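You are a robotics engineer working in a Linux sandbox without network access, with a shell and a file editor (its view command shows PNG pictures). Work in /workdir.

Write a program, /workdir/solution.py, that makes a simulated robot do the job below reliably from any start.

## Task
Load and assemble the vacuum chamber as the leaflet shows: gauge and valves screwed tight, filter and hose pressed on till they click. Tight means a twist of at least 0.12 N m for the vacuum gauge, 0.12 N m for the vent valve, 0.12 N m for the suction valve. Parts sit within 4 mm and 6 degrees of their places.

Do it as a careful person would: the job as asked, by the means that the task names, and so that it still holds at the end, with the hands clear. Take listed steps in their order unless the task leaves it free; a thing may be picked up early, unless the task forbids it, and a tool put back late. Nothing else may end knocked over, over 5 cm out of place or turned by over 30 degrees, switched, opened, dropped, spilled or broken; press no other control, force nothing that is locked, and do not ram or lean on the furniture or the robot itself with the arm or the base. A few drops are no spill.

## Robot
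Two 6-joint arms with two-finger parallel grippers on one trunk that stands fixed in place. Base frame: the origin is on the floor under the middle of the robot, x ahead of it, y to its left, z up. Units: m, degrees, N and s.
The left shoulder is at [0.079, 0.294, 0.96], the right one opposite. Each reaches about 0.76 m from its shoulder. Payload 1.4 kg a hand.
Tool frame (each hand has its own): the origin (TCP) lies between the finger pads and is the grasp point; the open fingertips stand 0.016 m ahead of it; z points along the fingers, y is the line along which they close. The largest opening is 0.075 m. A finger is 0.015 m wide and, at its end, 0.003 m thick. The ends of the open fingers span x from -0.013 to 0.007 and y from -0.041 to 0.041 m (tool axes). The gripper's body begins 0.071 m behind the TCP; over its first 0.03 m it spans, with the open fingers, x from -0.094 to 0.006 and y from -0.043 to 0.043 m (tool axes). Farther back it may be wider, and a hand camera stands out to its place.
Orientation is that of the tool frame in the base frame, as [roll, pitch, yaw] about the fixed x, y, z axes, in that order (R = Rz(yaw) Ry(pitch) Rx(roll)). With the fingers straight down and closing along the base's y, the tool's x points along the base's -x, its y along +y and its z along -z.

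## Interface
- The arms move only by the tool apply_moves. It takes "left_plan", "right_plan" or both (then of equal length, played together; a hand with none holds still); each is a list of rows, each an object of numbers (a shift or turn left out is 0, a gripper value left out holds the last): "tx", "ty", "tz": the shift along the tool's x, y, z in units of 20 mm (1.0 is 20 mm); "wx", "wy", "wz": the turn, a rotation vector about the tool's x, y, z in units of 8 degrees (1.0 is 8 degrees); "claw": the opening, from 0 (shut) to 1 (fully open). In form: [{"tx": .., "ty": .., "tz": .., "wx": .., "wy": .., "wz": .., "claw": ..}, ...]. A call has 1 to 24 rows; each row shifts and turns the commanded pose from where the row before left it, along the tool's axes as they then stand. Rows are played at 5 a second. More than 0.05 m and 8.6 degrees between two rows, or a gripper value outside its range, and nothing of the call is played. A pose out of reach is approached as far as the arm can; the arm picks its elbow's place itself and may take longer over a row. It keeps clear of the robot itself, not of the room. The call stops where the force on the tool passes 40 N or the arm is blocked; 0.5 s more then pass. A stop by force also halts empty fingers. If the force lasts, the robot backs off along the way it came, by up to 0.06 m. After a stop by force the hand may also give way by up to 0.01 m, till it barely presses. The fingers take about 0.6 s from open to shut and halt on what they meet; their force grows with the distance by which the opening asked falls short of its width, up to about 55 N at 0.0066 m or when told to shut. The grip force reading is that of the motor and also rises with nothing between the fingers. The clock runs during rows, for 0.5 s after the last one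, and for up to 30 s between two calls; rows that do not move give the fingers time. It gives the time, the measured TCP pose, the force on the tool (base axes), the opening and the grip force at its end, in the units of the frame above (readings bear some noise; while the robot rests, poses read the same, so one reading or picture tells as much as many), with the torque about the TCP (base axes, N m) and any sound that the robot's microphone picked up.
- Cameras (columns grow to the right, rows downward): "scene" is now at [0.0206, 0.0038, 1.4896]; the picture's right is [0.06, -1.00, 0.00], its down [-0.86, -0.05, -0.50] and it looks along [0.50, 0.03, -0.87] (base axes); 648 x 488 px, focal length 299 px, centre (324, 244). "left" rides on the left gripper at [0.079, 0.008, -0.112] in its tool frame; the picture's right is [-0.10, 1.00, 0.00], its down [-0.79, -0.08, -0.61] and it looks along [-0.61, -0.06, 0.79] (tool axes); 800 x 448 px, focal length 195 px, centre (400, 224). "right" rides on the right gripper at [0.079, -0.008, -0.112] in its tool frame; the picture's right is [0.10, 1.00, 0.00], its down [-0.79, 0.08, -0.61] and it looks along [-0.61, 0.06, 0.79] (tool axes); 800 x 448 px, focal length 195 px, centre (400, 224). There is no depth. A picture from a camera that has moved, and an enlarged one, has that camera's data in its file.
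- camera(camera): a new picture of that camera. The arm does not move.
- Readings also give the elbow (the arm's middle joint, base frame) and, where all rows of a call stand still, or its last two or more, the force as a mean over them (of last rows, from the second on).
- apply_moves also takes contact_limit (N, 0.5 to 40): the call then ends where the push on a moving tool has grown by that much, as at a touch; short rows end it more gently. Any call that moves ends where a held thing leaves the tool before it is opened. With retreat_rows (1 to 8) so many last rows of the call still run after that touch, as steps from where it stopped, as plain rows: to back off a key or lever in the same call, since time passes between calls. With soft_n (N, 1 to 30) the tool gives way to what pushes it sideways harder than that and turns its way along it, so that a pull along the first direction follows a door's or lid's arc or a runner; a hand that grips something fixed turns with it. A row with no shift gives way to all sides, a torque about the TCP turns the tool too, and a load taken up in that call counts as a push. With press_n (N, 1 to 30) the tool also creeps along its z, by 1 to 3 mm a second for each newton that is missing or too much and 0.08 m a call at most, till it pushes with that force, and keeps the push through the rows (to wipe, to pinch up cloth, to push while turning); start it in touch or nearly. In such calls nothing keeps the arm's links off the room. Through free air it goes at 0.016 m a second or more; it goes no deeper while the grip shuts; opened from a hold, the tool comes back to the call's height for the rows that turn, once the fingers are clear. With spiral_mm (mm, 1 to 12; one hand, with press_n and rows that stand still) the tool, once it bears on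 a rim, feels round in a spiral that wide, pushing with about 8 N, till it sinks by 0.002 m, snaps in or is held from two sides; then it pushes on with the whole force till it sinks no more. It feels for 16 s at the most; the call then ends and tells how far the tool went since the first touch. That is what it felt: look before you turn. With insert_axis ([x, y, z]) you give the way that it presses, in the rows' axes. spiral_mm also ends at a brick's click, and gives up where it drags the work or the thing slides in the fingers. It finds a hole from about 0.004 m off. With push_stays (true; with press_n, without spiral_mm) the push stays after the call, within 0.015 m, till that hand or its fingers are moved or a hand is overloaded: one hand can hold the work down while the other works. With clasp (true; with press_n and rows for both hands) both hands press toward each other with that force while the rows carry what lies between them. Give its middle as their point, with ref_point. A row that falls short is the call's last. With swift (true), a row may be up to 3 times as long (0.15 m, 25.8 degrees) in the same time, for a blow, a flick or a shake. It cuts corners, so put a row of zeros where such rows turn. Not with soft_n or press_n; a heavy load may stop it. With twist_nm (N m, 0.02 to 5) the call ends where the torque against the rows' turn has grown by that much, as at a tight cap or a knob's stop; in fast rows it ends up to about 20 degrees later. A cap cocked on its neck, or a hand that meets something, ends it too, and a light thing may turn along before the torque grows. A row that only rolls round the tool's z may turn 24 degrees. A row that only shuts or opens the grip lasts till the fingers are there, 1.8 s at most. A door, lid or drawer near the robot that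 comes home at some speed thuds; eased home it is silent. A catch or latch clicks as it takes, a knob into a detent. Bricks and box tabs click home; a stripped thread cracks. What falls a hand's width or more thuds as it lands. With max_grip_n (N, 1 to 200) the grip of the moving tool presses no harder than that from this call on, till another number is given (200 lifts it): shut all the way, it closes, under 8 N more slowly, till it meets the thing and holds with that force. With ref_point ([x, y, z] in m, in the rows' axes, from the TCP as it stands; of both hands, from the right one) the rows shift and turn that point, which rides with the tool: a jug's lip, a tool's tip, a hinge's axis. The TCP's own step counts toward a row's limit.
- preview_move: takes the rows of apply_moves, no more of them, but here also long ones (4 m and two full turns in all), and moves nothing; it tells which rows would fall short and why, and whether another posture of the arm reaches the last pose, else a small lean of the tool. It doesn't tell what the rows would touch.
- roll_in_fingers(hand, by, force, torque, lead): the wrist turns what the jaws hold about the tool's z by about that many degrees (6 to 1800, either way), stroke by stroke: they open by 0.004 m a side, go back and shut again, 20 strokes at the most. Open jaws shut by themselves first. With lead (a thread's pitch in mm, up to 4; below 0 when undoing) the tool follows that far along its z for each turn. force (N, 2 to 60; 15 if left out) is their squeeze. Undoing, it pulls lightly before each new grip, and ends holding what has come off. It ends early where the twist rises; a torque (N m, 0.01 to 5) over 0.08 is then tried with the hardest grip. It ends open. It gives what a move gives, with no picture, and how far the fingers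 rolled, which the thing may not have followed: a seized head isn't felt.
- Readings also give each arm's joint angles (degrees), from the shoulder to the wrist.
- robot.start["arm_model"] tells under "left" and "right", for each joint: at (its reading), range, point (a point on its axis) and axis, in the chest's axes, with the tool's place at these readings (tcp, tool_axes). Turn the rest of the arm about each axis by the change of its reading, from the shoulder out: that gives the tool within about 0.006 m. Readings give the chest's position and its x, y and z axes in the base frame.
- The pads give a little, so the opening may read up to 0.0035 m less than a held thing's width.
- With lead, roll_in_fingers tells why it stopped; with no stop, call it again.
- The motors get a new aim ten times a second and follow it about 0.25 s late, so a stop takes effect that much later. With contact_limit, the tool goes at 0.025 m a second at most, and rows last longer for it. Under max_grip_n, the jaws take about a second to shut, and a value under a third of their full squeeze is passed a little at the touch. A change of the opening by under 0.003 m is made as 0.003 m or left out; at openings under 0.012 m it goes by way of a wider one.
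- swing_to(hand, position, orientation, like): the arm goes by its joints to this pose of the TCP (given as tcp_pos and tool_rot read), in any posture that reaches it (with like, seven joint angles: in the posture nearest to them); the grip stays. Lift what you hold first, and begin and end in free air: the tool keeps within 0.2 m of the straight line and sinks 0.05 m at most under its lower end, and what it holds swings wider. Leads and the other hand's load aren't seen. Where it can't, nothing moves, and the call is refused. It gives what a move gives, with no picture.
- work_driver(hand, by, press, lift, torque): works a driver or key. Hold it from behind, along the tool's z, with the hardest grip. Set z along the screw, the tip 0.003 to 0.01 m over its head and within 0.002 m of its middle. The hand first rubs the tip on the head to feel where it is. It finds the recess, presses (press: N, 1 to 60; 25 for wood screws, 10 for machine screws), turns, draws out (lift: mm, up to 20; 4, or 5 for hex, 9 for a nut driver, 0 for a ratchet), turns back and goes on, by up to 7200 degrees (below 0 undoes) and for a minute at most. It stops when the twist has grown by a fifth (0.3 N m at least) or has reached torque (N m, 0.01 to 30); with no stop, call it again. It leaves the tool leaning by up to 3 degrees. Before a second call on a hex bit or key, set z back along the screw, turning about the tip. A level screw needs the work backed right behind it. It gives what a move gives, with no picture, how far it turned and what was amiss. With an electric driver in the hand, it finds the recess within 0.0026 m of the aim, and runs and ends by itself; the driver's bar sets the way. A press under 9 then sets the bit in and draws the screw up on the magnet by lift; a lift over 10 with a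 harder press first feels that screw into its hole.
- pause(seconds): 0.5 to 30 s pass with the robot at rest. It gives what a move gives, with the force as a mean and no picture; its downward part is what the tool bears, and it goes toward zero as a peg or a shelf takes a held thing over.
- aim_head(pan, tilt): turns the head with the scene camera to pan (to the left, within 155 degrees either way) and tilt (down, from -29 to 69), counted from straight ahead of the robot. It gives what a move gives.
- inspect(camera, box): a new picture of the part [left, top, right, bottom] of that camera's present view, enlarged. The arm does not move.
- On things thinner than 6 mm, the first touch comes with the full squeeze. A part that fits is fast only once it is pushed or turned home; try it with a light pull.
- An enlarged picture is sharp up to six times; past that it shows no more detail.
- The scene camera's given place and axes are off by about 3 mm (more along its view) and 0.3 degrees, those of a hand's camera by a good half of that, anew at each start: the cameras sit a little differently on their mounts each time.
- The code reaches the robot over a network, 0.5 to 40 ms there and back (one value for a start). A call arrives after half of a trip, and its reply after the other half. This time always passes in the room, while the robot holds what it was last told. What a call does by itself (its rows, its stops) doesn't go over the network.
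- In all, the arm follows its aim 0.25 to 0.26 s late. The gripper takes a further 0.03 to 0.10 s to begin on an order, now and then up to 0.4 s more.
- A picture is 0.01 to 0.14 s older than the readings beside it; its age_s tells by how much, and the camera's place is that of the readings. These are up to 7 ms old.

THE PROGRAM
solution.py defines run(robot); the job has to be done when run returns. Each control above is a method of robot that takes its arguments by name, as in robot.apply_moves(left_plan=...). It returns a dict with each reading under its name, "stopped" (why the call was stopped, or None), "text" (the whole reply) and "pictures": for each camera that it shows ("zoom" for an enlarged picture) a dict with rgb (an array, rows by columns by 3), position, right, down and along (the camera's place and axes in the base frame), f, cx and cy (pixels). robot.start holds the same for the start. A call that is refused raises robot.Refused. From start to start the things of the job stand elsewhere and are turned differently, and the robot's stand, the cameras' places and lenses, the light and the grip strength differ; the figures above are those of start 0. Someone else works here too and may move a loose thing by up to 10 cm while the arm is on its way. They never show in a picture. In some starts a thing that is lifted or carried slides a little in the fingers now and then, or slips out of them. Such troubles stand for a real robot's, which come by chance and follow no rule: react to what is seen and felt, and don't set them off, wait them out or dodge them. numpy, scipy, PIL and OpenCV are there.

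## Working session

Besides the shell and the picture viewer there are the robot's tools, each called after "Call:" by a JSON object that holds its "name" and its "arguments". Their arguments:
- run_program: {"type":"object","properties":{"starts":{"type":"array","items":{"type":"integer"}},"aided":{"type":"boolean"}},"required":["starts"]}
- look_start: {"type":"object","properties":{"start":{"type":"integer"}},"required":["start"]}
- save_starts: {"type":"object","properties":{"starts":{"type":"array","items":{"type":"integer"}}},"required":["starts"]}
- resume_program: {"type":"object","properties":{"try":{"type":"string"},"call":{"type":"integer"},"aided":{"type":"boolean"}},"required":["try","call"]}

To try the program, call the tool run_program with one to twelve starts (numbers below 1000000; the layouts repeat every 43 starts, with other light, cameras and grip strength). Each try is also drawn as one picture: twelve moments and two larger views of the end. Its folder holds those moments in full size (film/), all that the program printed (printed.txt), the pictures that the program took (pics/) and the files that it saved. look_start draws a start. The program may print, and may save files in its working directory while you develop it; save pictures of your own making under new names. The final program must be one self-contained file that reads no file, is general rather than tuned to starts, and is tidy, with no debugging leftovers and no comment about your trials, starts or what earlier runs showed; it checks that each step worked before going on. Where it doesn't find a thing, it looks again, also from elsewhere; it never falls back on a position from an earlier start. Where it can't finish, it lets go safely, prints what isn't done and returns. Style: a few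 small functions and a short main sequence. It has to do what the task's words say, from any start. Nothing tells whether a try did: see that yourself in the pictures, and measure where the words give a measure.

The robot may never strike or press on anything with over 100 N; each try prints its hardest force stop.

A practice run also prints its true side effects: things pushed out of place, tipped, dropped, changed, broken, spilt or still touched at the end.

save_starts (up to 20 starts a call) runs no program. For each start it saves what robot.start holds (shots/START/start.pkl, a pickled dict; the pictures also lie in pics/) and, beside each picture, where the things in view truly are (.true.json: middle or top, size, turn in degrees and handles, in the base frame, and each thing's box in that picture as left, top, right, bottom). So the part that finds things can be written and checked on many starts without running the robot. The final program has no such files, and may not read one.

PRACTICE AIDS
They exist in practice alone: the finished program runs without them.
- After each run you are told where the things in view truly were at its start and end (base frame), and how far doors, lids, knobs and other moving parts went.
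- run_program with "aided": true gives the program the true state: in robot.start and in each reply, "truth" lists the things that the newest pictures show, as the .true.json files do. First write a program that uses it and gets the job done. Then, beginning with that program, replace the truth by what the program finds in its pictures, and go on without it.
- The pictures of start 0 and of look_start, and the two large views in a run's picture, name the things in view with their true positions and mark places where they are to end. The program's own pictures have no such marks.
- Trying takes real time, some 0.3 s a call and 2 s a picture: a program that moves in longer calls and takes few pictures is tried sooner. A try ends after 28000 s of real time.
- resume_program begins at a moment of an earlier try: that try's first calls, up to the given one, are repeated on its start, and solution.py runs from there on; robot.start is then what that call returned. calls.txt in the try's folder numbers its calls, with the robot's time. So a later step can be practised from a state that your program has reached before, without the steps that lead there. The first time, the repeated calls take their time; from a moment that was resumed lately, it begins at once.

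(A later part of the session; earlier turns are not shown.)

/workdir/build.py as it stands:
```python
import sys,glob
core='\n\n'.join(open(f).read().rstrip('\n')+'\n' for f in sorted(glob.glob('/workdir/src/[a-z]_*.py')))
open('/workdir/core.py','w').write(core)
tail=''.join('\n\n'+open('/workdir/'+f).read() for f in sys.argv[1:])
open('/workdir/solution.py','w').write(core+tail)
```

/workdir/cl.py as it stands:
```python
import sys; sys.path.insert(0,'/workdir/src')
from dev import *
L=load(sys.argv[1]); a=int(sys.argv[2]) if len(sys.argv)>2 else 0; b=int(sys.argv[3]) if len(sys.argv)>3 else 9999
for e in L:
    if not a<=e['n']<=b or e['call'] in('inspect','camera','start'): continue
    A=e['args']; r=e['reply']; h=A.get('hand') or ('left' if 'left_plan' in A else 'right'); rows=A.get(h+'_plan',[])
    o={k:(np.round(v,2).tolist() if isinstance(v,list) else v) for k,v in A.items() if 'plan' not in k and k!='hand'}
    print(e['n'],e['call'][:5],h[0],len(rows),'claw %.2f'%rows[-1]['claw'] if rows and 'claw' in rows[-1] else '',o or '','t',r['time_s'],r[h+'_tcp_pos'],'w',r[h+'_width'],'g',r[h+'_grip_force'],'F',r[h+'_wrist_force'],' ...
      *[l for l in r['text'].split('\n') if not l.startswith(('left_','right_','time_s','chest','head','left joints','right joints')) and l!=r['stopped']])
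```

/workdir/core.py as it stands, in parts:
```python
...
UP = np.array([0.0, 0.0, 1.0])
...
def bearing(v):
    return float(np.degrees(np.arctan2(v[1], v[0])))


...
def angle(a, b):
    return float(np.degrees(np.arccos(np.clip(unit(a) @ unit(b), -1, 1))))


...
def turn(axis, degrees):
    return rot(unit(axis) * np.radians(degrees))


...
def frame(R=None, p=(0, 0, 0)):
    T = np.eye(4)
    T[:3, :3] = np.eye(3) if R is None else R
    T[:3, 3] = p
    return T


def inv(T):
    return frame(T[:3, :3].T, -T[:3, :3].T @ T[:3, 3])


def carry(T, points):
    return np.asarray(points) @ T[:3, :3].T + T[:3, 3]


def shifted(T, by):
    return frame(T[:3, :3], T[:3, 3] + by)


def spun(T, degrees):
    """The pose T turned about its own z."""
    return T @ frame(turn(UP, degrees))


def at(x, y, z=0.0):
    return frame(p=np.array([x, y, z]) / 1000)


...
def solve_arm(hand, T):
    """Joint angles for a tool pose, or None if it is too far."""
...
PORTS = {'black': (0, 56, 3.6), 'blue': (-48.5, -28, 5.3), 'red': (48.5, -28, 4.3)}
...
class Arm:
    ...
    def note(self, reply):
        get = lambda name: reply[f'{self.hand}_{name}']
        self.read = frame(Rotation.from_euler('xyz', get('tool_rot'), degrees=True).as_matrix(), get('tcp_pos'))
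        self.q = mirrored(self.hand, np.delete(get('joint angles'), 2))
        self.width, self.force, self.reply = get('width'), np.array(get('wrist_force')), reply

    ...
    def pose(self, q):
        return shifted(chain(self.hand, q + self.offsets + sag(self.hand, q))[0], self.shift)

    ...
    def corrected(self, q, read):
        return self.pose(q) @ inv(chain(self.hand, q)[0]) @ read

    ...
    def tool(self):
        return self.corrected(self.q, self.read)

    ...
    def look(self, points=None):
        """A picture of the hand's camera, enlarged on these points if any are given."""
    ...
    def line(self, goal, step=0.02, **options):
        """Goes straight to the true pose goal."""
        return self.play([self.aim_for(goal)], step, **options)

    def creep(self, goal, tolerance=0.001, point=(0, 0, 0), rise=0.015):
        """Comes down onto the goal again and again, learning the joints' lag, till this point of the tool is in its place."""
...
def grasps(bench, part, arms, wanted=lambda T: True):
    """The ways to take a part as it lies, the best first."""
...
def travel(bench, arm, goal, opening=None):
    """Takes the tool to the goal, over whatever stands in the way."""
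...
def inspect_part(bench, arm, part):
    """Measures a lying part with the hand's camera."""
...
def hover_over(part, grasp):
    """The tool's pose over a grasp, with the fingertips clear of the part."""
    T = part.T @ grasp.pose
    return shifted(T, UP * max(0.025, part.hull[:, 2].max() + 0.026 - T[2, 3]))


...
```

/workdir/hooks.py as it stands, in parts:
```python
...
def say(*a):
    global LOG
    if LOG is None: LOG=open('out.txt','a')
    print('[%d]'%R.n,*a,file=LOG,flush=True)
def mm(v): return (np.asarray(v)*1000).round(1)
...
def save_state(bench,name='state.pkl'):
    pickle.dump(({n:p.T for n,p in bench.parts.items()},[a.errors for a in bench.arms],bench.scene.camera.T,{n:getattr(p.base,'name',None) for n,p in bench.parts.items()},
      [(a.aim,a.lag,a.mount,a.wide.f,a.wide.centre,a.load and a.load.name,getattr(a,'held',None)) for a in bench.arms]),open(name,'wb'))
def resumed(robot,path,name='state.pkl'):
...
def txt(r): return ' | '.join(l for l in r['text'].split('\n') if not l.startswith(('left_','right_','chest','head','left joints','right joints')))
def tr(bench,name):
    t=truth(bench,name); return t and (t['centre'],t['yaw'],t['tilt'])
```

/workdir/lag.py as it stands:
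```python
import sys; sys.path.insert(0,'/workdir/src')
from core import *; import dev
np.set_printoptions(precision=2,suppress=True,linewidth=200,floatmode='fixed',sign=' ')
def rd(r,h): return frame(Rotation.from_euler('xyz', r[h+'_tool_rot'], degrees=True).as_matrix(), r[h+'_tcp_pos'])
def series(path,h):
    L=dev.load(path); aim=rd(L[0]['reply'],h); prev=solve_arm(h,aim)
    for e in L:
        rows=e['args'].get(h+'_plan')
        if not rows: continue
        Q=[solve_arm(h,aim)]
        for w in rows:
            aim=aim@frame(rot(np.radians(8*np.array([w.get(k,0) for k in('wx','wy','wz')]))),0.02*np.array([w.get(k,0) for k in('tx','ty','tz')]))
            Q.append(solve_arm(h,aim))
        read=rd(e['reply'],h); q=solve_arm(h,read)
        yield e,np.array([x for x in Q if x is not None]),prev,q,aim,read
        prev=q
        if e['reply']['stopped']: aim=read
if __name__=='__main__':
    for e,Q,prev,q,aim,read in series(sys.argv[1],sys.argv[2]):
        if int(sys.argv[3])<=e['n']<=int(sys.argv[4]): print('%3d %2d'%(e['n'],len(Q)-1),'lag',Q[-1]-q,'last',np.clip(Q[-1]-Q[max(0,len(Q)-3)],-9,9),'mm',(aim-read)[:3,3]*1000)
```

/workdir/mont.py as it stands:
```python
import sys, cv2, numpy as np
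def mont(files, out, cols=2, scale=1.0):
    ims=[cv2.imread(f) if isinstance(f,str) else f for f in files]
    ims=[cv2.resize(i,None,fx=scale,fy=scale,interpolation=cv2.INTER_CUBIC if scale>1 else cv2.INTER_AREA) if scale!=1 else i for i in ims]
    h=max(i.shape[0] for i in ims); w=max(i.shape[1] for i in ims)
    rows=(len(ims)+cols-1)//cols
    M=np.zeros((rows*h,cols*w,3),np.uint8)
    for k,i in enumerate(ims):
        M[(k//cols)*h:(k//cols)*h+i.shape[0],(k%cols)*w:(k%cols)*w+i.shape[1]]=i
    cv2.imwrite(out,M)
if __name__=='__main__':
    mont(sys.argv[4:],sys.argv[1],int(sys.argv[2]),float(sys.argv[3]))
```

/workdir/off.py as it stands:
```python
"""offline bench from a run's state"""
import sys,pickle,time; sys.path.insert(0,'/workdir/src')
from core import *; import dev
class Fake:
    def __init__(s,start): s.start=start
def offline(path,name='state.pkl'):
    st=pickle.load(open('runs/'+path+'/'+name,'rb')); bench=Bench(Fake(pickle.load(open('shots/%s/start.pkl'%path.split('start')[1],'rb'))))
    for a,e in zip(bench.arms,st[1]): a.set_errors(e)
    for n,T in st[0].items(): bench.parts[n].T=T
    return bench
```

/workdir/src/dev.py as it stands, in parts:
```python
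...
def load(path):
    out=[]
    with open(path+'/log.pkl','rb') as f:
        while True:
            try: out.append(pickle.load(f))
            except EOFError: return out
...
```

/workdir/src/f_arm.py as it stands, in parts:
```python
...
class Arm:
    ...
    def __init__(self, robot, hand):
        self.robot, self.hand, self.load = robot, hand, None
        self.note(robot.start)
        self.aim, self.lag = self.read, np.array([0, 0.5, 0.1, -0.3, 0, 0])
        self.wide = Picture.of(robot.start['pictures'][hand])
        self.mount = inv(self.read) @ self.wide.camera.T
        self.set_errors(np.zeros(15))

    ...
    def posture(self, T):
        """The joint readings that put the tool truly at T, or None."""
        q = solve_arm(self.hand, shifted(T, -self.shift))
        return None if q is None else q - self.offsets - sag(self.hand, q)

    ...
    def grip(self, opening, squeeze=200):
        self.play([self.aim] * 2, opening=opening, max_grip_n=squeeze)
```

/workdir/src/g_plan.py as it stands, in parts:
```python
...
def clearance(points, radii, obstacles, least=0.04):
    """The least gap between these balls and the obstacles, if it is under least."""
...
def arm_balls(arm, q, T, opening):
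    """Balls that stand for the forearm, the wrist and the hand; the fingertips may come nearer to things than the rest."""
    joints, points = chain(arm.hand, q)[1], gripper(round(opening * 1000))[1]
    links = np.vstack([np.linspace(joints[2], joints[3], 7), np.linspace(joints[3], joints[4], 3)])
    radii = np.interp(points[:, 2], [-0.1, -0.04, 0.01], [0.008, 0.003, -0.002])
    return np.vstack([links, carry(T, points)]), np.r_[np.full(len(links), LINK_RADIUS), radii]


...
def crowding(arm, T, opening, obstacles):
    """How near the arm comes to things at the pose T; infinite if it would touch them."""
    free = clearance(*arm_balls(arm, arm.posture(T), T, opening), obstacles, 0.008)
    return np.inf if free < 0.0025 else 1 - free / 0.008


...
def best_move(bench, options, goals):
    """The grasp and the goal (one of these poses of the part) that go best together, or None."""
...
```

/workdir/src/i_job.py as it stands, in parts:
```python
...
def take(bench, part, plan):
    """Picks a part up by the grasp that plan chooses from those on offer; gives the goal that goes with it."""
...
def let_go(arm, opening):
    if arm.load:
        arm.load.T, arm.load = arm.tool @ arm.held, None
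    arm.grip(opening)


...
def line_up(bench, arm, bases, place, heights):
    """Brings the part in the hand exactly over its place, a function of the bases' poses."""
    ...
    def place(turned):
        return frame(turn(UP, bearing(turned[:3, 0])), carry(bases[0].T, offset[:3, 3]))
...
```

```bash
cd /workdir && python - <<'EOF'
s=open('src/g_plan.py').read()
s=s.replace("""    free = clearance(*arm_balls(arm, arm.posture(T), T, opening), obstacles, 0.008)
""","""    q = arm.posture(T)
    free = 0 if q is None else clearance(*arm_balls(arm, q, T, opening), obstacles, 0.008)
""")
open('src/g_plan.py','w').write(s)
s=open('src/i_job.py').read()
s=s.replace("""        arm.load.T, arm.load = arm.tool @ arm.held, None
    arm.grip(opening)""","""        arm.load.T, arm.load = arm.tool @ arm.held, None
    arm.grip(opening)
    arm.lag = LAG.copy()""")
open('src/i_job.py','w').write(s)
s=open('src/f_arm.py').read()
s=s.replace("self.read, np.array([0, 0.5, 0.1, -0.3, 0, 0])","self.read, LAG.copy()").replace("HOME = ","LAG = np.array([0, 0.5, 0.1, -0.3, 0, 0])\nHOME = ")
open('src/f_arm.py','w').write(s)
EOF
cat > x3.py <<'EOF'
def run(robot):
    bench=resumed(robot,'014_start4'); P=bench.parts; lid=P['lid']
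    try:
        part=P['vent valve']
        x,y,_=PORTS['red']; place=lambda T:frame(turn(UP,bearing(T[:3,0])),carry(lid.T,[x/1000,y/1000,0.0278]))
        goals=[(spun(lid.T@at(x,y,22),s),0) for s in range(0,360,15)]
        arm,goal=take(bench,part,lambda o:best_move(bench,o,goals))
        say('lifted',tr(bench,part.name),arm.width)
        line_up(bench,arm,[lid],lambda:place(goal),(0.04,0.005))
        say('lined',tr(bench,part.name),tr(bench,'lid'),arm.width,mm(arm.held[:3,3])); save_state(bench); say('SAVED')
    except Exception: say(traceback.format_exc()); print(traceback.format_exc()[-600:])
EOF
python build.py hooks.py x3.py
```

```text
(no output)
```

Call:
{"name": "resume_program", "arguments": {"try": "runs/014_start4", "call": 167, "aided": true}}

```text
start 4: the program ran to its end; ended at 349 s after 21 calls; force stops 0; side effects: vc vent is still touched; picture: runs/016_start4/film.png
truly, at the start (base frame, m): chamber pot middle [0.382, 0.069, 0.782], turned -90.0 degrees; cup carrier middle [0.328, 0.263, 0.774], turned -79.0 degrees; silicone cup middle [0.277, 0.427, 0.769], turned -133.0 degrees; silicone cup middle [0.254, 0.037, 0.769], turned 107.0 degrees; rim gasket middle [0.524, 0.311, 0.747], turned -89.0 degrees; chamber lid middle [0.362, -0.164, 0.76], turned -93.0 degrees; vacuum gauge middle [0.56, -0.333, 0.764], turned 44.0 degrees; vent valve middle [0.586, -0.044, 0.75], turned -18.0 degrees; suction valve middle [0.598, -0.14, 0.75], turned 50.0 degrees; air filter middle [0.584, -0.205, 0.749], turned 95.0 degrees; hose coupler middle [0.405, 0.435, 0.763], turned -90.0 degrees; fittings holder middle [0.507, -0.174, 0.752], turned -88.0 degrees; vacuum hose middle [0.649, 0.395, 0.754]
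truly, at the end (base frame, m): chamber pot middle [0.382, 0.069, 0.782], turned -90.0 degrees; cup carrier middle [0.38, 0.07, 0.78], turned -90.0 degrees; silicone cup middle [0.379, 0.111, 0.779], turned 16.0 degrees; silicone cup middle [0.38, 0.028, 0.779], turned 89.0 degrees; rim gasket middle [0.381, 0.069, 0.821], turned -60.0 degrees; chamber lid middle [0.38, 0.069, 0.842], turned -90.0 degrees; vacuum gauge middle [0.56, -0.333, 0.764], turned 44.0 degrees; vent valve middle [0.353, 0.022, 0.883], turned 135.0 degrees; suction valve middle [0.598, -0.14, 0.75], turned 50.0 degrees; air filter middle [0.584, -0.205, 0.749], turned 95.0 degrees; hose coupler middle [0.405, 0.435, 0.763], turned -90.0 degrees; fittings holder middle [0.507, -0.174, 0.752], turned -88.0 degrees; leaflet middle [0.756, -0.037, 0.873], turned -88.0 degrees
```

```bash
cd /workdir && R=runs/$(ls runs | tail -1); grep -v '> \(grasps\|best_move\|travel\)' $R/out.txt | cut -c1-200; python cl.py $R | cut -c1-200; tail -1 $R/calls.txt; python mont.py v/a.jpg 2 1 $(ls $R/f0*.jpg | sed -n '1p;2p;3p') $(ls $R/f0*.jpg | tail -3)
```

```text
[5]    fit f005_001_vent_valve.jpg [0.64] [([-0.2, 0.4, -0.2], 1.4)]
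[11] lifted ([0.573, -0.048, 0.76], -14.0, 89) 0.0259
[13]    fit f013_002_vent_valve.jpg [0.58] [([-0.1, -0.5, -0.6], 1.1)]
[14]    fit f014_003_lid.jpg [0.74] [([-0.3, -1.2, 0.5], 0.2)]
[14]    MEASURED rel [-28.1 -45.9  73.8] error [-0.1 -0.9 -2.2] tilt 1.7
[18]    fit f018_004_vent_valve.jpg [0.57] [([-0.0, 0.0, -0.0], 0.1)]
[19]    fit f019_005_lid.jpg [0.73] [([0.6, -0.4, 0.2], 0.2)]
[19]    MEASURED rel [-27.4 -47.4  39.2] error [-0.4 -0.4 -1.8] tilt 0.2
[21] lined ([0.353, 0.022, 0.883], 135.0, 0) ([0.38, 0.069, 0.842], -90.0, 0) 0.0259 [-22.8   1.5  28.4]
[21] SAVED
1 pause r 0  {'seconds': 0.5} t 312.9 [0.1842, -0.5626, 0.9945] w 0.0348 g 0.1 F [1.4, -1.7, 1.1] Mz -0.02 
3 apply r 24 claw 0.64  t 318.6 [0.5911, -0.0984, 0.8263] w 0.0477 g 0.2 F [-3.8, -0.5, 0.2] Mz -0.03 
4 apply r 2 claw 0.64  t 319.5 [0.5831, -0.052, 0.8084] w 0.0477 g 0.0 F [3.9, 1.3, -0.5] Mz 0.02 
6 apply r 15   t 323.4 [0.5822, -0.0447, 0.7985] w 0.0477 g 0.2 F [-0.1, 0.2, 0.7] Mz 0.01 
7 apply r 15   t 326.9 [0.5811, -0.0478, 0.7888] w 0.0477 g 0.1 F [0.7, -1.0, -0.8] Mz 0.03 
8 apply r 7 claw 0.64 {'contact_limit': 12} t 328.8 [0.5804, -0.0474, 0.7603] w 0.0481 g 0.6 F [-2.4, -1.1, 3.0] Mz 0.02 
9 apply r 2 claw 0.00 {'max_grip_n': 45} t 330.4 [0.581, -0.0464, 0.7603] w 0.0259 g 43.0 F [-6.2, -1.9, 2.3] Mz 0.02 
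10 apply r 4   t 331.7 [0.5698, -0.0516, 0.7723] w 0.0259 g 43.3 F [-0.7, 1.0, -3.2] Mz 0.01 
12 apply r 23   t 337.2 [0.3399, 0.0252, 0.9295] w 0.0259 g 43.5 F [1.4, 0.4, 0.1] Mz 0.0 
15 apply r 15   t 341.1 [0.3394, 0.0237, 0.8897] w 0.0259 g 43.6 F [0.3, 0.0, 0.6] Mz 0.03 
16 apply r 15   t 344.6 [0.3405, 0.0229, 0.8924] w 0.0259 g 43.3 F [0.7, -0.6, 0.1] Mz -0.01 
17 apply r 15   t 348.1 [0.341, 0.0233, 0.895] w 0.0259 g 43.7 F [-0.9, -0.9, -0.5] Mz -0.03 
188 348.5 s camera
```

View /workdir/v/a.jpg

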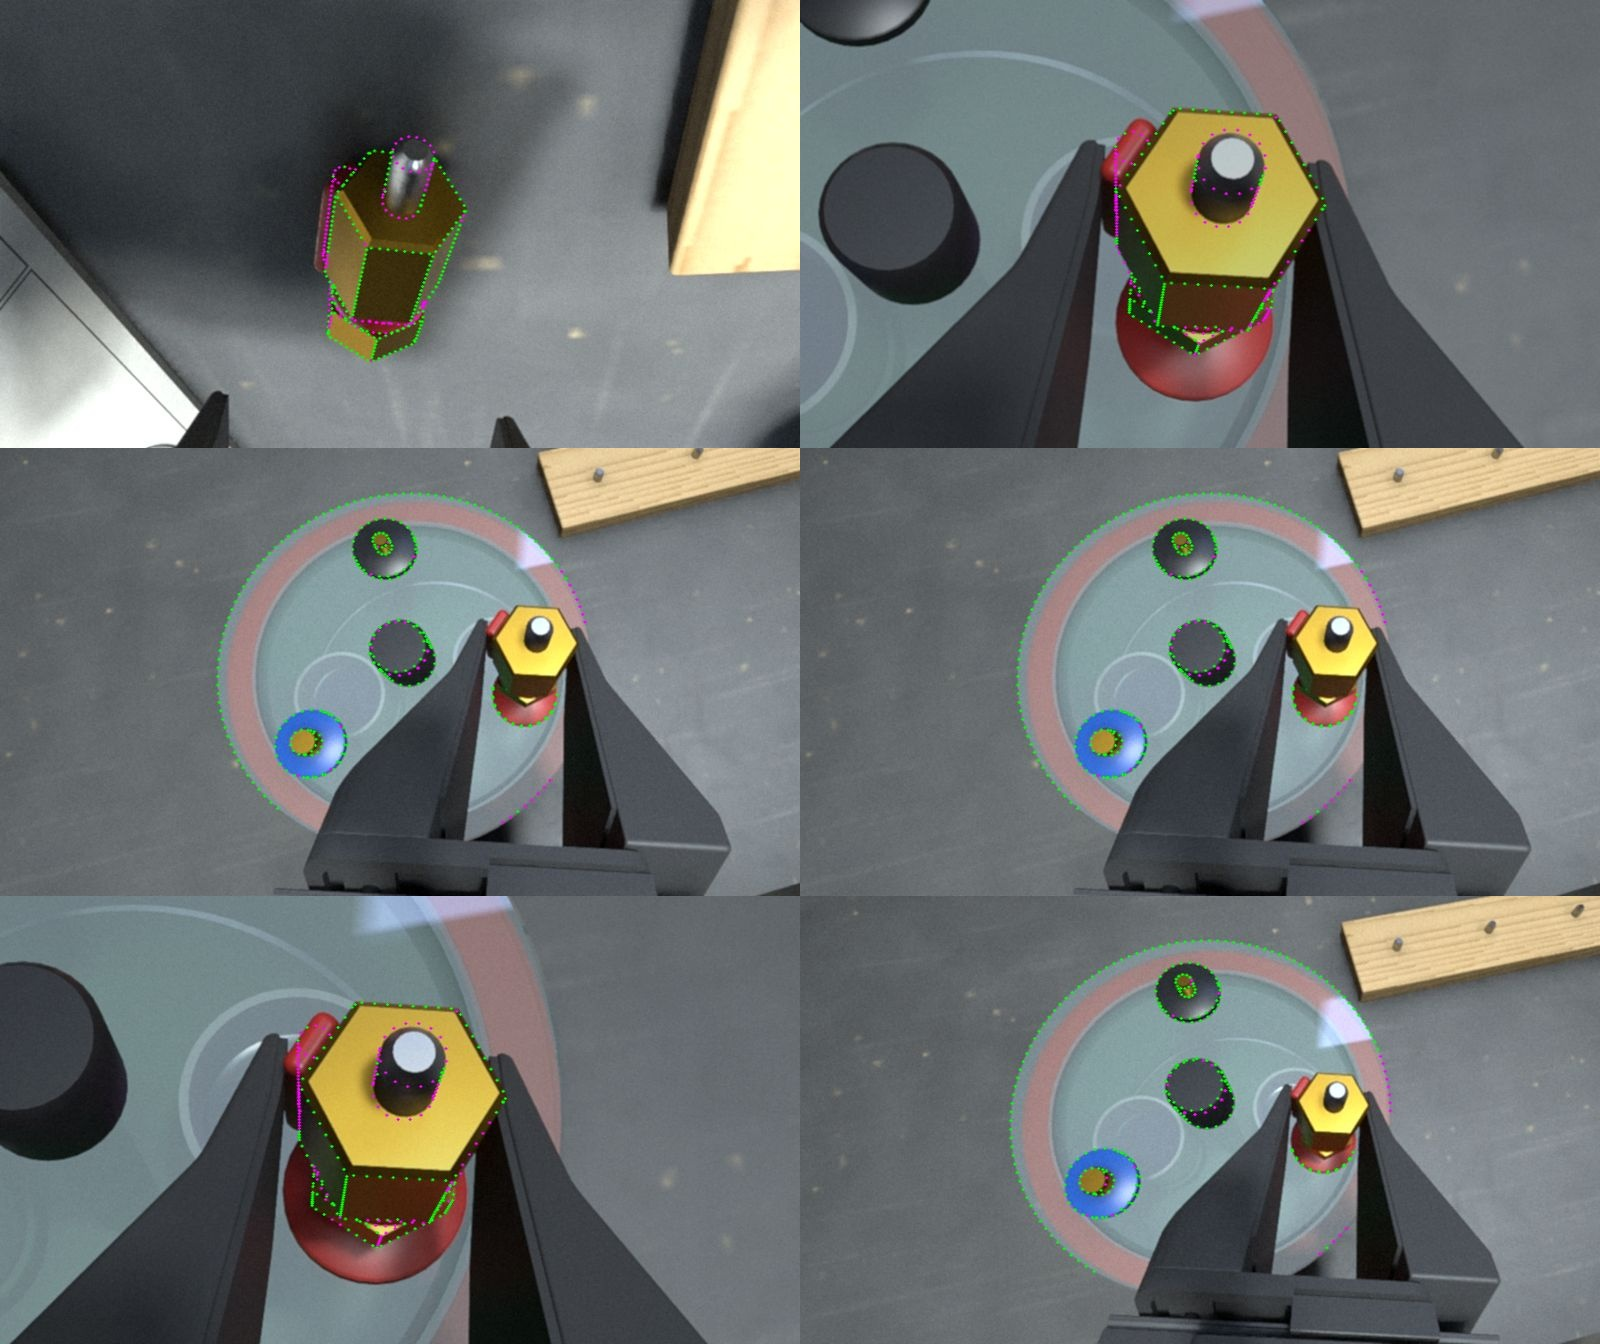

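```bash
cd /workdir && python - <<'EOF'
from lag import *
import off
bench=off.offline('016_start4'); arm=bench.arms[1]
L=dev.load('runs/016_start4'); L[0]['reply'].update(L[1]['reply'])
import lag; dev.load=lambda p:L
for e,Q,prev,q,aim,read in series('runs/016_start4','right'): print(e['n'],Q[-1],'lag',Q[-1]-q,(aim-read)[:3,3]*1000,np.array(e['reply']['right_joint angles']))
print(L[10]['reply']['text'][:300])
EOF
cat > x3.py <<'EOF'
def run(robot):
    bench=resumed(robot,'016_start4'); P=bench.parts; lid=P['lid']; arm=bench.arms[1]; part=arm.load
    def st(tag): say(tag,tr(bench,part.name),'F',arm.force,'foot',mm(carry(inv(lid.T),(arm.tool@arm.held)[:3,3])),txt(arm.reply))
    try:
        T=arm.tool; st('start')
        for d in (3,6,8,10,12,15,18):
            arm.line(shifted(T,-d/1000*UP),0.002); st('down %d'%d)
        save_state(bench); say('SAVED')
        arm.grip(arm.width+0.012); st('opened'); arm.line(shifted(T,0.03*UP)); st('away')
        cv2.imwrite('end.jpg',arm.look(part.hull).rgb[:,:,::-1])
    except Exception: say(traceback.format_exc()); print(traceback.format_exc()[-600:])
EOF
python build.py hooks.py x3.py
```

```text
3 [ 16.07  62.68  48.85  45.86  62.58 -44.79] lag [ 0.18  1.42 -0.79  0.02 -0.31 -0.53] [-0.47  2.33 -9.03] [ 15.90  61.30   0.00  49.60  45.80  62.90 -44.30]
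4 [ 20.55  66.17  45.97  44.82  61.04 -47.31] lag [ 0.24  1.02 -0.57  0.25 -0.51 -0.42] [-2.44  2.97 -6.60] [ 20.30  65.20   0.00  46.40  44.60  61.60 -46.90]
6 [ 19.87  63.21  57.32  31.99  58.57 -43.03] lag [-0.18  1.35  0.03 -0.41 -0.11  0.11] [ -1.79  -2.21 -12.57] [ 20.00  61.90   0.00  57.30  32.30  58.70 -43.20]
7 [ 19.69  64.06  57.23  31.87  58.45 -42.91] lag [-0.04  1.26 -0.31 -0.09  0.02  0.18] [ -1.71  -1.01 -10.32] [ 19.70  62.70   0.00  57.70  31.80  58.40 -43.10]
8 [ 19.69  67.32  58.47  27.39  58.45 -42.91] lag [-0.08  1.90 -0.76 -0.18  0.07  0.09] [ -1.55  -1.61 -14.12] [ 19.80  65.40   0.00  59.10  27.70  58.40 -43.00]
9 [ 19.69  67.32  58.47  27.39  58.45 -42.91] lag [-0.03  1.70 -0.50 -0.04  0.49 -0.10] [ -2.15  -2.61 -14.12] [ 19.70  65.70   0.00  58.80  27.60  58.00 -42.80]
10 [ 19.54  63.03  57.22  32.72  57.84 -42.70] lag [-0.09 -1.02 -0.96 -0.41 -0.16  0.23] [  9.23   2.96  15.70] [ 19.60  64.00   0.00  58.20  33.10  58.00 -42.90]
12 [ 70.37  32.10  97.07  46.61 139.86 -89.18] lag [ 0.12  0.32  0.76 -0.47  1.45 -0.48] [ 0.37 -2.22 -1.32] [ 70.20  31.80   0.00  96.20  47.20 138.40 -88.70]
15 [ 70.16  36.22 101.30  37.72 139.70 -90.80] lag [-0.20  0.80  0.30 -0.85  0.71 -0.36] [ 1.96 -1.48 -4.34] [ 70.40  35.40   0.00 101.10  38.50 139.00 -90.50]
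16 [ 70.13  35.65 101.60  37.28 140.52 -91.28] lag [-0.19  0.62  0.05 -0.61  0.74 -0.32] [ 2.14 -0.67 -2.12] [ 70.30  34.90   0.00 101.70  37.70 139.70 -91.10]
17 [ 70.14  35.55 101.44  37.44 140.54 -91.25] lag [-0.13  0.94 -0.18 -0.29  0.73 -0.12] [ 1.78 -0.56 -3.40] [ 70.30  34.60   0.00 101.70  37.70 139.80 -91.20]
time_s: 331.7
left_tcp_pos: [0.1818, 0.5641, 0.9909]
left_tool_rot: [179.8, 14.3, -114.6]
left_wrist_force: [0.0, 0.7, -0.2]
left_moment: [0.0, 0.04, -0.02]
left_width: 0.0226
left_grip_force: 0.0
left_joint angles: [-65.1, 0.4, 0.0, 100.9, 64.3, 90.3, 0.3]
left_elbow: [0.0689, 0.3199, 1.2241]
right
```

Call:
{"name": "resume_program", "arguments": {"try": "runs/016_start4", "call": 188, "aided": true}}

```text
start 4: the program ran to its end; ended at 359 s after 22 calls; force stops 0; side effects: none; picture: runs/017_start4/film.png
truly, at the start (base frame, m): chamber pot middle [0.382, 0.069, 0.782], turned -90.0 degrees; cup carrier middle [0.328, 0.263, 0.774], turned -79.0 degrees; silicone cup middle [0.277, 0.427, 0.769], turned -133.0 degrees; silicone cup middle [0.254, 0.037, 0.769], turned 107.0 degrees; rim gasket middle [0.524, 0.311, 0.747], turned -89.0 degrees; chamber lid middle [0.362, -0.164, 0.76], turned -93.0 degrees; vacuum gauge middle [0.56, -0.333, 0.764], turned 44.0 degrees; vent valve middle [0.586, -0.044, 0.75], turned -18.0 degrees; suction valve middle [0.598, -0.14, 0.75], turned 50.0 degrees; air filter middle [0.584, -0.205, 0.749], turned 95.0 degrees; hose coupler middle [0.405, 0.435, 0.763], turned -90.0 degrees; fittings holder middle [0.507, -0.174, 0.752], turned -88.0 degrees; vacuum hose middle [0.649, 0.395, 0.754]
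truly, at the end (base frame, m): chamber pot middle [0.382, 0.069, 0.782], turned -90.0 degrees; cup carrier middle [0.38, 0.07, 0.78], turned -90.0 degrees; silicone cup middle [0.379, 0.111, 0.779], turned 16.0 degrees; silicone cup middle [0.38, 0.028, 0.779], turned 89.0 degrees; rim gasket middle [0.381, 0.069, 0.821], turned -60.0 degrees; chamber lid middle [0.38, 0.069, 0.842], turned -91.0 degrees; vacuum gauge middle [0.56, -0.333, 0.764], turned 44.0 degrees; vent valve middle [0.353, 0.022, 0.874], turned 135.0 degrees; suction valve middle [0.598, -0.14, 0.75], turned 50.0 degrees; air filter middle [0.584, -0.205, 0.749], turned 95.0 degrees; hose coupler middle [0.405, 0.435, 0.763], turned -90.0 degrees; fittings holder middle [0.507, -0.174, 0.752], turned -88.0 degrees; leaflet middle [0.756, -0.037, 0.873], turned -88.0 degrees
[ WARN:0@71.263] global loadsave.cpp:1063 imwrite_ Unsupported depth image for selected encoder is fallbacked to CV_8U.
```

```bash
cd /workdir && R=runs/$(ls runs | tail -1); cat $R/out.txt | cut -c1-260; tail -1 $R/calls.txt
```

```text
[3] start ([0.353, 0.022, 0.883], 135.0, 0) F [ 0.  -0.3  0.4] foot [ 48.6 -28.   32.8] time_s: 349.5
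[5] down 3 ([0.352, 0.022, 0.881], 135.0, 0) F [-0.5 -0.7  0.5] foot [ 48.9 -28.6  31.2] time_s: 350.6
[7] down 6 ([0.353, 0.023, 0.878], 135.0, 0) F [ 0.8 -0.8 -0.2] foot [ 48.1 -28.1  27.9] time_s: 351.6
[9] down 8 ([0.353, 0.022, 0.876], 135.0, 0) F [-0.6  0.3  0.2] foot [ 48.7 -28.1  25.3] time_s: 352.5
[11] down 10 ([0.353, 0.022, 0.874], 135.0, 0) F [-1.   0.3  0.9] foot [ 49.  -28.   24.3] time_s: 353.5
[13] down 12 ([0.353, 0.022, 0.874], 135.0, 0) F [-0.8 -1.6  3. ] foot [ 49.1 -27.8  24.1] time_s: 354.4
[15] down 15 ([0.353, 0.022, 0.874], 135.0, 0) F [-0.9  0.6  2.4] foot [ 48.3 -28.6  24.1] time_s: 355.3
[17] down 18 ([0.353, 0.022, 0.874], 135.0, 0) F [-1.7 -1.2  4.2] foot [ 49.2 -27.8  23.7] time_s: 356.3
[17] SAVED
[19] opened ([0.353, 0.022, 0.874], 135.0, 0) F [-1.1 -1.2  0.4] foot [ 47.2 -27.   20.1] time_s: 357.4
[21] away ([0.353, 0.022, 0.874], 135.0, 0) F [ 0.6  1.1 -1.9] foot [ 51.3 -27.6  55. ] time_s: 358.6
210 358.6 s inspect
```

```bash
cd /workdir && cat > x3.py <<'EOF'
def run(robot):
    bench=resumed(robot,'017_start4'); P=bench.parts; lid=P['lid']; arm=bench.arms[1]; part=P['vent valve']
    part.T=arm.corrected(*[(solve_arm('right',arm.aim),arm.aim)][0])@arm.held; part.T=frame(turn(UP,bearing(part.T[:3,0])),carry(lid.T,[0.0485,-0.028,0.0255])); arm.load=None; arm.lag=LAG.copy()
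    arm.aim=arm.read
    def st(tag): say(tag,tr(bench,part.name),tr(bench,'lid'),'F',arm.force,'M',arm.reply['right_moment'],'w',arm.width,'tcp',mm(carry(inv(lid.T),arm.tool[:3,3])),arm.q.round(),txt(arm.reply))
    try:
        G=[g for g in grasps(bench,part,[arm]) if g.pose[2,2]<-0.999]
        say([(round(bearing(-(part.T@g.pose)[:3,0])),round(g.cost,2),round(arm.posture(part.T@g.pose)[5])) for g in G])
        g=min(G,key=lambda g:abs(arm.posture(part.T@g.pose)[5]))
        travel(bench,arm,shifted(hover_over(part,g),0.01*UP),0.045); inspect_part(bench,arm,part)
        say('part in lid',mm(carry(inv(lid.T),part.p)),angle(part.axis,UP)); part.T=frame(turn(UP,bearing(part.T[:3,0])),part.p)
        arm.creep(hover_over(part,g),0.001); arm.line(part.T@g.pose,0.005,contact_limit=12); st('at')
        save_state(bench); say('SAVED')
        for k in range(6):
            arm.note(bench.robot.roll_in_fingers(hand='right',by=270,force=20,torque=0.2,lead=1.5)); st('roll')
    except Exception: say(traceback.format_exc()); print(traceback.format_exc()[-600:])
EOF
python build.py hooks.py x3.py
```

```text
(no output)
```

Call:
{"name": "resume_program", "arguments": {"try": "runs/017_start4", "call": 210, "aided": true}}

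```text
start 4: the program ran to its end; ended at 365 s after 4 calls; force stops 0; side effects: none; picture: runs/018_start4/film.png
truly, at the start (base frame, m): chamber pot middle [0.382, 0.069, 0.782], turned -90.0 degrees; cup carrier middle [0.328, 0.263, 0.774], turned -79.0 degrees; silicone cup middle [0.277, 0.427, 0.769], turned -133.0 degrees; silicone cup middle [0.254, 0.037, 0.769], turned 107.0 degrees; rim gasket middle [0.524, 0.311, 0.747], turned -89.0 degrees; chamber lid middle [0.362, -0.164, 0.76], turned -93.0 degrees; vacuum gauge middle [0.56, -0.333, 0.764], turned 44.0 degrees; vent valve middle [0.586, -0.044, 0.75], turned -18.0 degrees; suction valve middle [0.598, -0.14, 0.75], turned 50.0 degrees; air filter middle [0.584, -0.205, 0.749], turned 95.0 degrees; hose coupler middle [0.405, 0.435, 0.763], turned -90.0 degrees; fittings holder middle [0.507, -0.174, 0.752], turned -88.0 degrees; vacuum hose middle [0.649, 0.395, 0.754]
truly, at the end (base frame, m): chamber pot middle [0.382, 0.069, 0.782], turned -90.0 degrees; cup carrier middle [0.38, 0.07, 0.78], turned -90.0 degrees; silicone cup middle [0.379, 0.111, 0.779], turned 16.0 degrees; silicone cup middle [0.38, 0.028, 0.779], turned 89.0 degrees; rim gasket middle [0.381, 0.069, 0.821], turned -60.0 degrees; chamber lid middle [0.38, 0.069, 0.842], turned -91.0 degrees; vent valve middle [0.353, 0.022, 0.874], turned 135.0 degrees; suction valve middle [0.598, -0.14, 0.75], turned 50.0 degrees; air filter middle [0.584, -0.205, 0.749], turned 95.0 degrees; hose coupler middle [0.405, 0.435, 0.763], turned -90.0 degrees; fittings holder middle [0.507, -0.174, 0.752], turned -88.0 degrees; leaflet middle [0.756, -0.037, 0.873], turned -88.0 degrees
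Traceback (most recent call last):
  File "solution.py", line 1150, in run
    arm.creep(hover_over(part,g),0.001); arm.line(part.T@g.pose,0.005,contact_limit=12); st('at')
    ~~~~~~~~~^^^^^^^^^^^^^^^^^^^^^^^^^^
  File "solution.py", line 655, in creep
    wiggle = [self.aim_for(top, size * (-1) ** n) for n, size in enumerate(np.linspace(3, 0.6, 8))]
              ~~~~~~~~~~~~^^^^^^^^^^^^^^^^^^^^^^^
  File "solution.py", line 644, in aim_for
    raise Trouble(f'a pose is out of the {self.hand} arm\'s reach')
<run_path>.Trouble: a pose is out of the right arm's reach
```

```bash
cd /workdir && R=runs/$(ls runs | tail -1); cat $R/out.txt | cut -c1-460; tail -1 $R/calls.txt
```

```text
[2] [(135, np.float64(0.0), -77), (150, np.float64(0.0), -92), (-45, np.float64(0.0), 91), (-30, np.float64(0.06), 77), (120, np.float64(0.11), -62), (-15, np.float64(0.19), 62), (-60, np.float64(0.23), 107), (105, np.float64(0.25), -48), (165, np.float64(0.28), -107), (0, np.float64(0.32), 48), (90, np.float64(0.38), -34), (15, np.float64(0.44), 34), (75, np.float64(0.48), -20), (30, np.float64(0.53), 21), (60, np.float64(0.55), -7), (45, np.float64(0.56)
[4]    fit f004_001_vent_valve.jpg [0.63] [([0.3, 0.6, -2.1], 1.4)]
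[4] part in lid [ 45.7 -27.8  22.1] 0.8543128534236588
[4] Traceback (most recent call last):
  File "solution.py", line 1150, in run
    arm.creep(hover_over(part,g),0.001); arm.line(part.T@g.pose,0.005,contact_limit=12); st('at')
    ~~~~~~~~~^^^^^^^^^^^^^^^^^^^^^^^^^^
  File "solution.py", line 655, in creep
    wiggle = [self.aim_for(top, size * (-1) ** n) for n, size in enumerate(np.linspace(3, 0.6, 8))]
              ~~~~~~~~~~~~^^^^^^^^^^^^^^^^^^^^^^^
  File "solution.py", line 644, in aim_for
    raise Trouble(f'a pose is out of the {self.hand} arm\'s reach')
<run_path>.Trouble: a pose is out of the right arm's reach

214 364.7 s inspect
```

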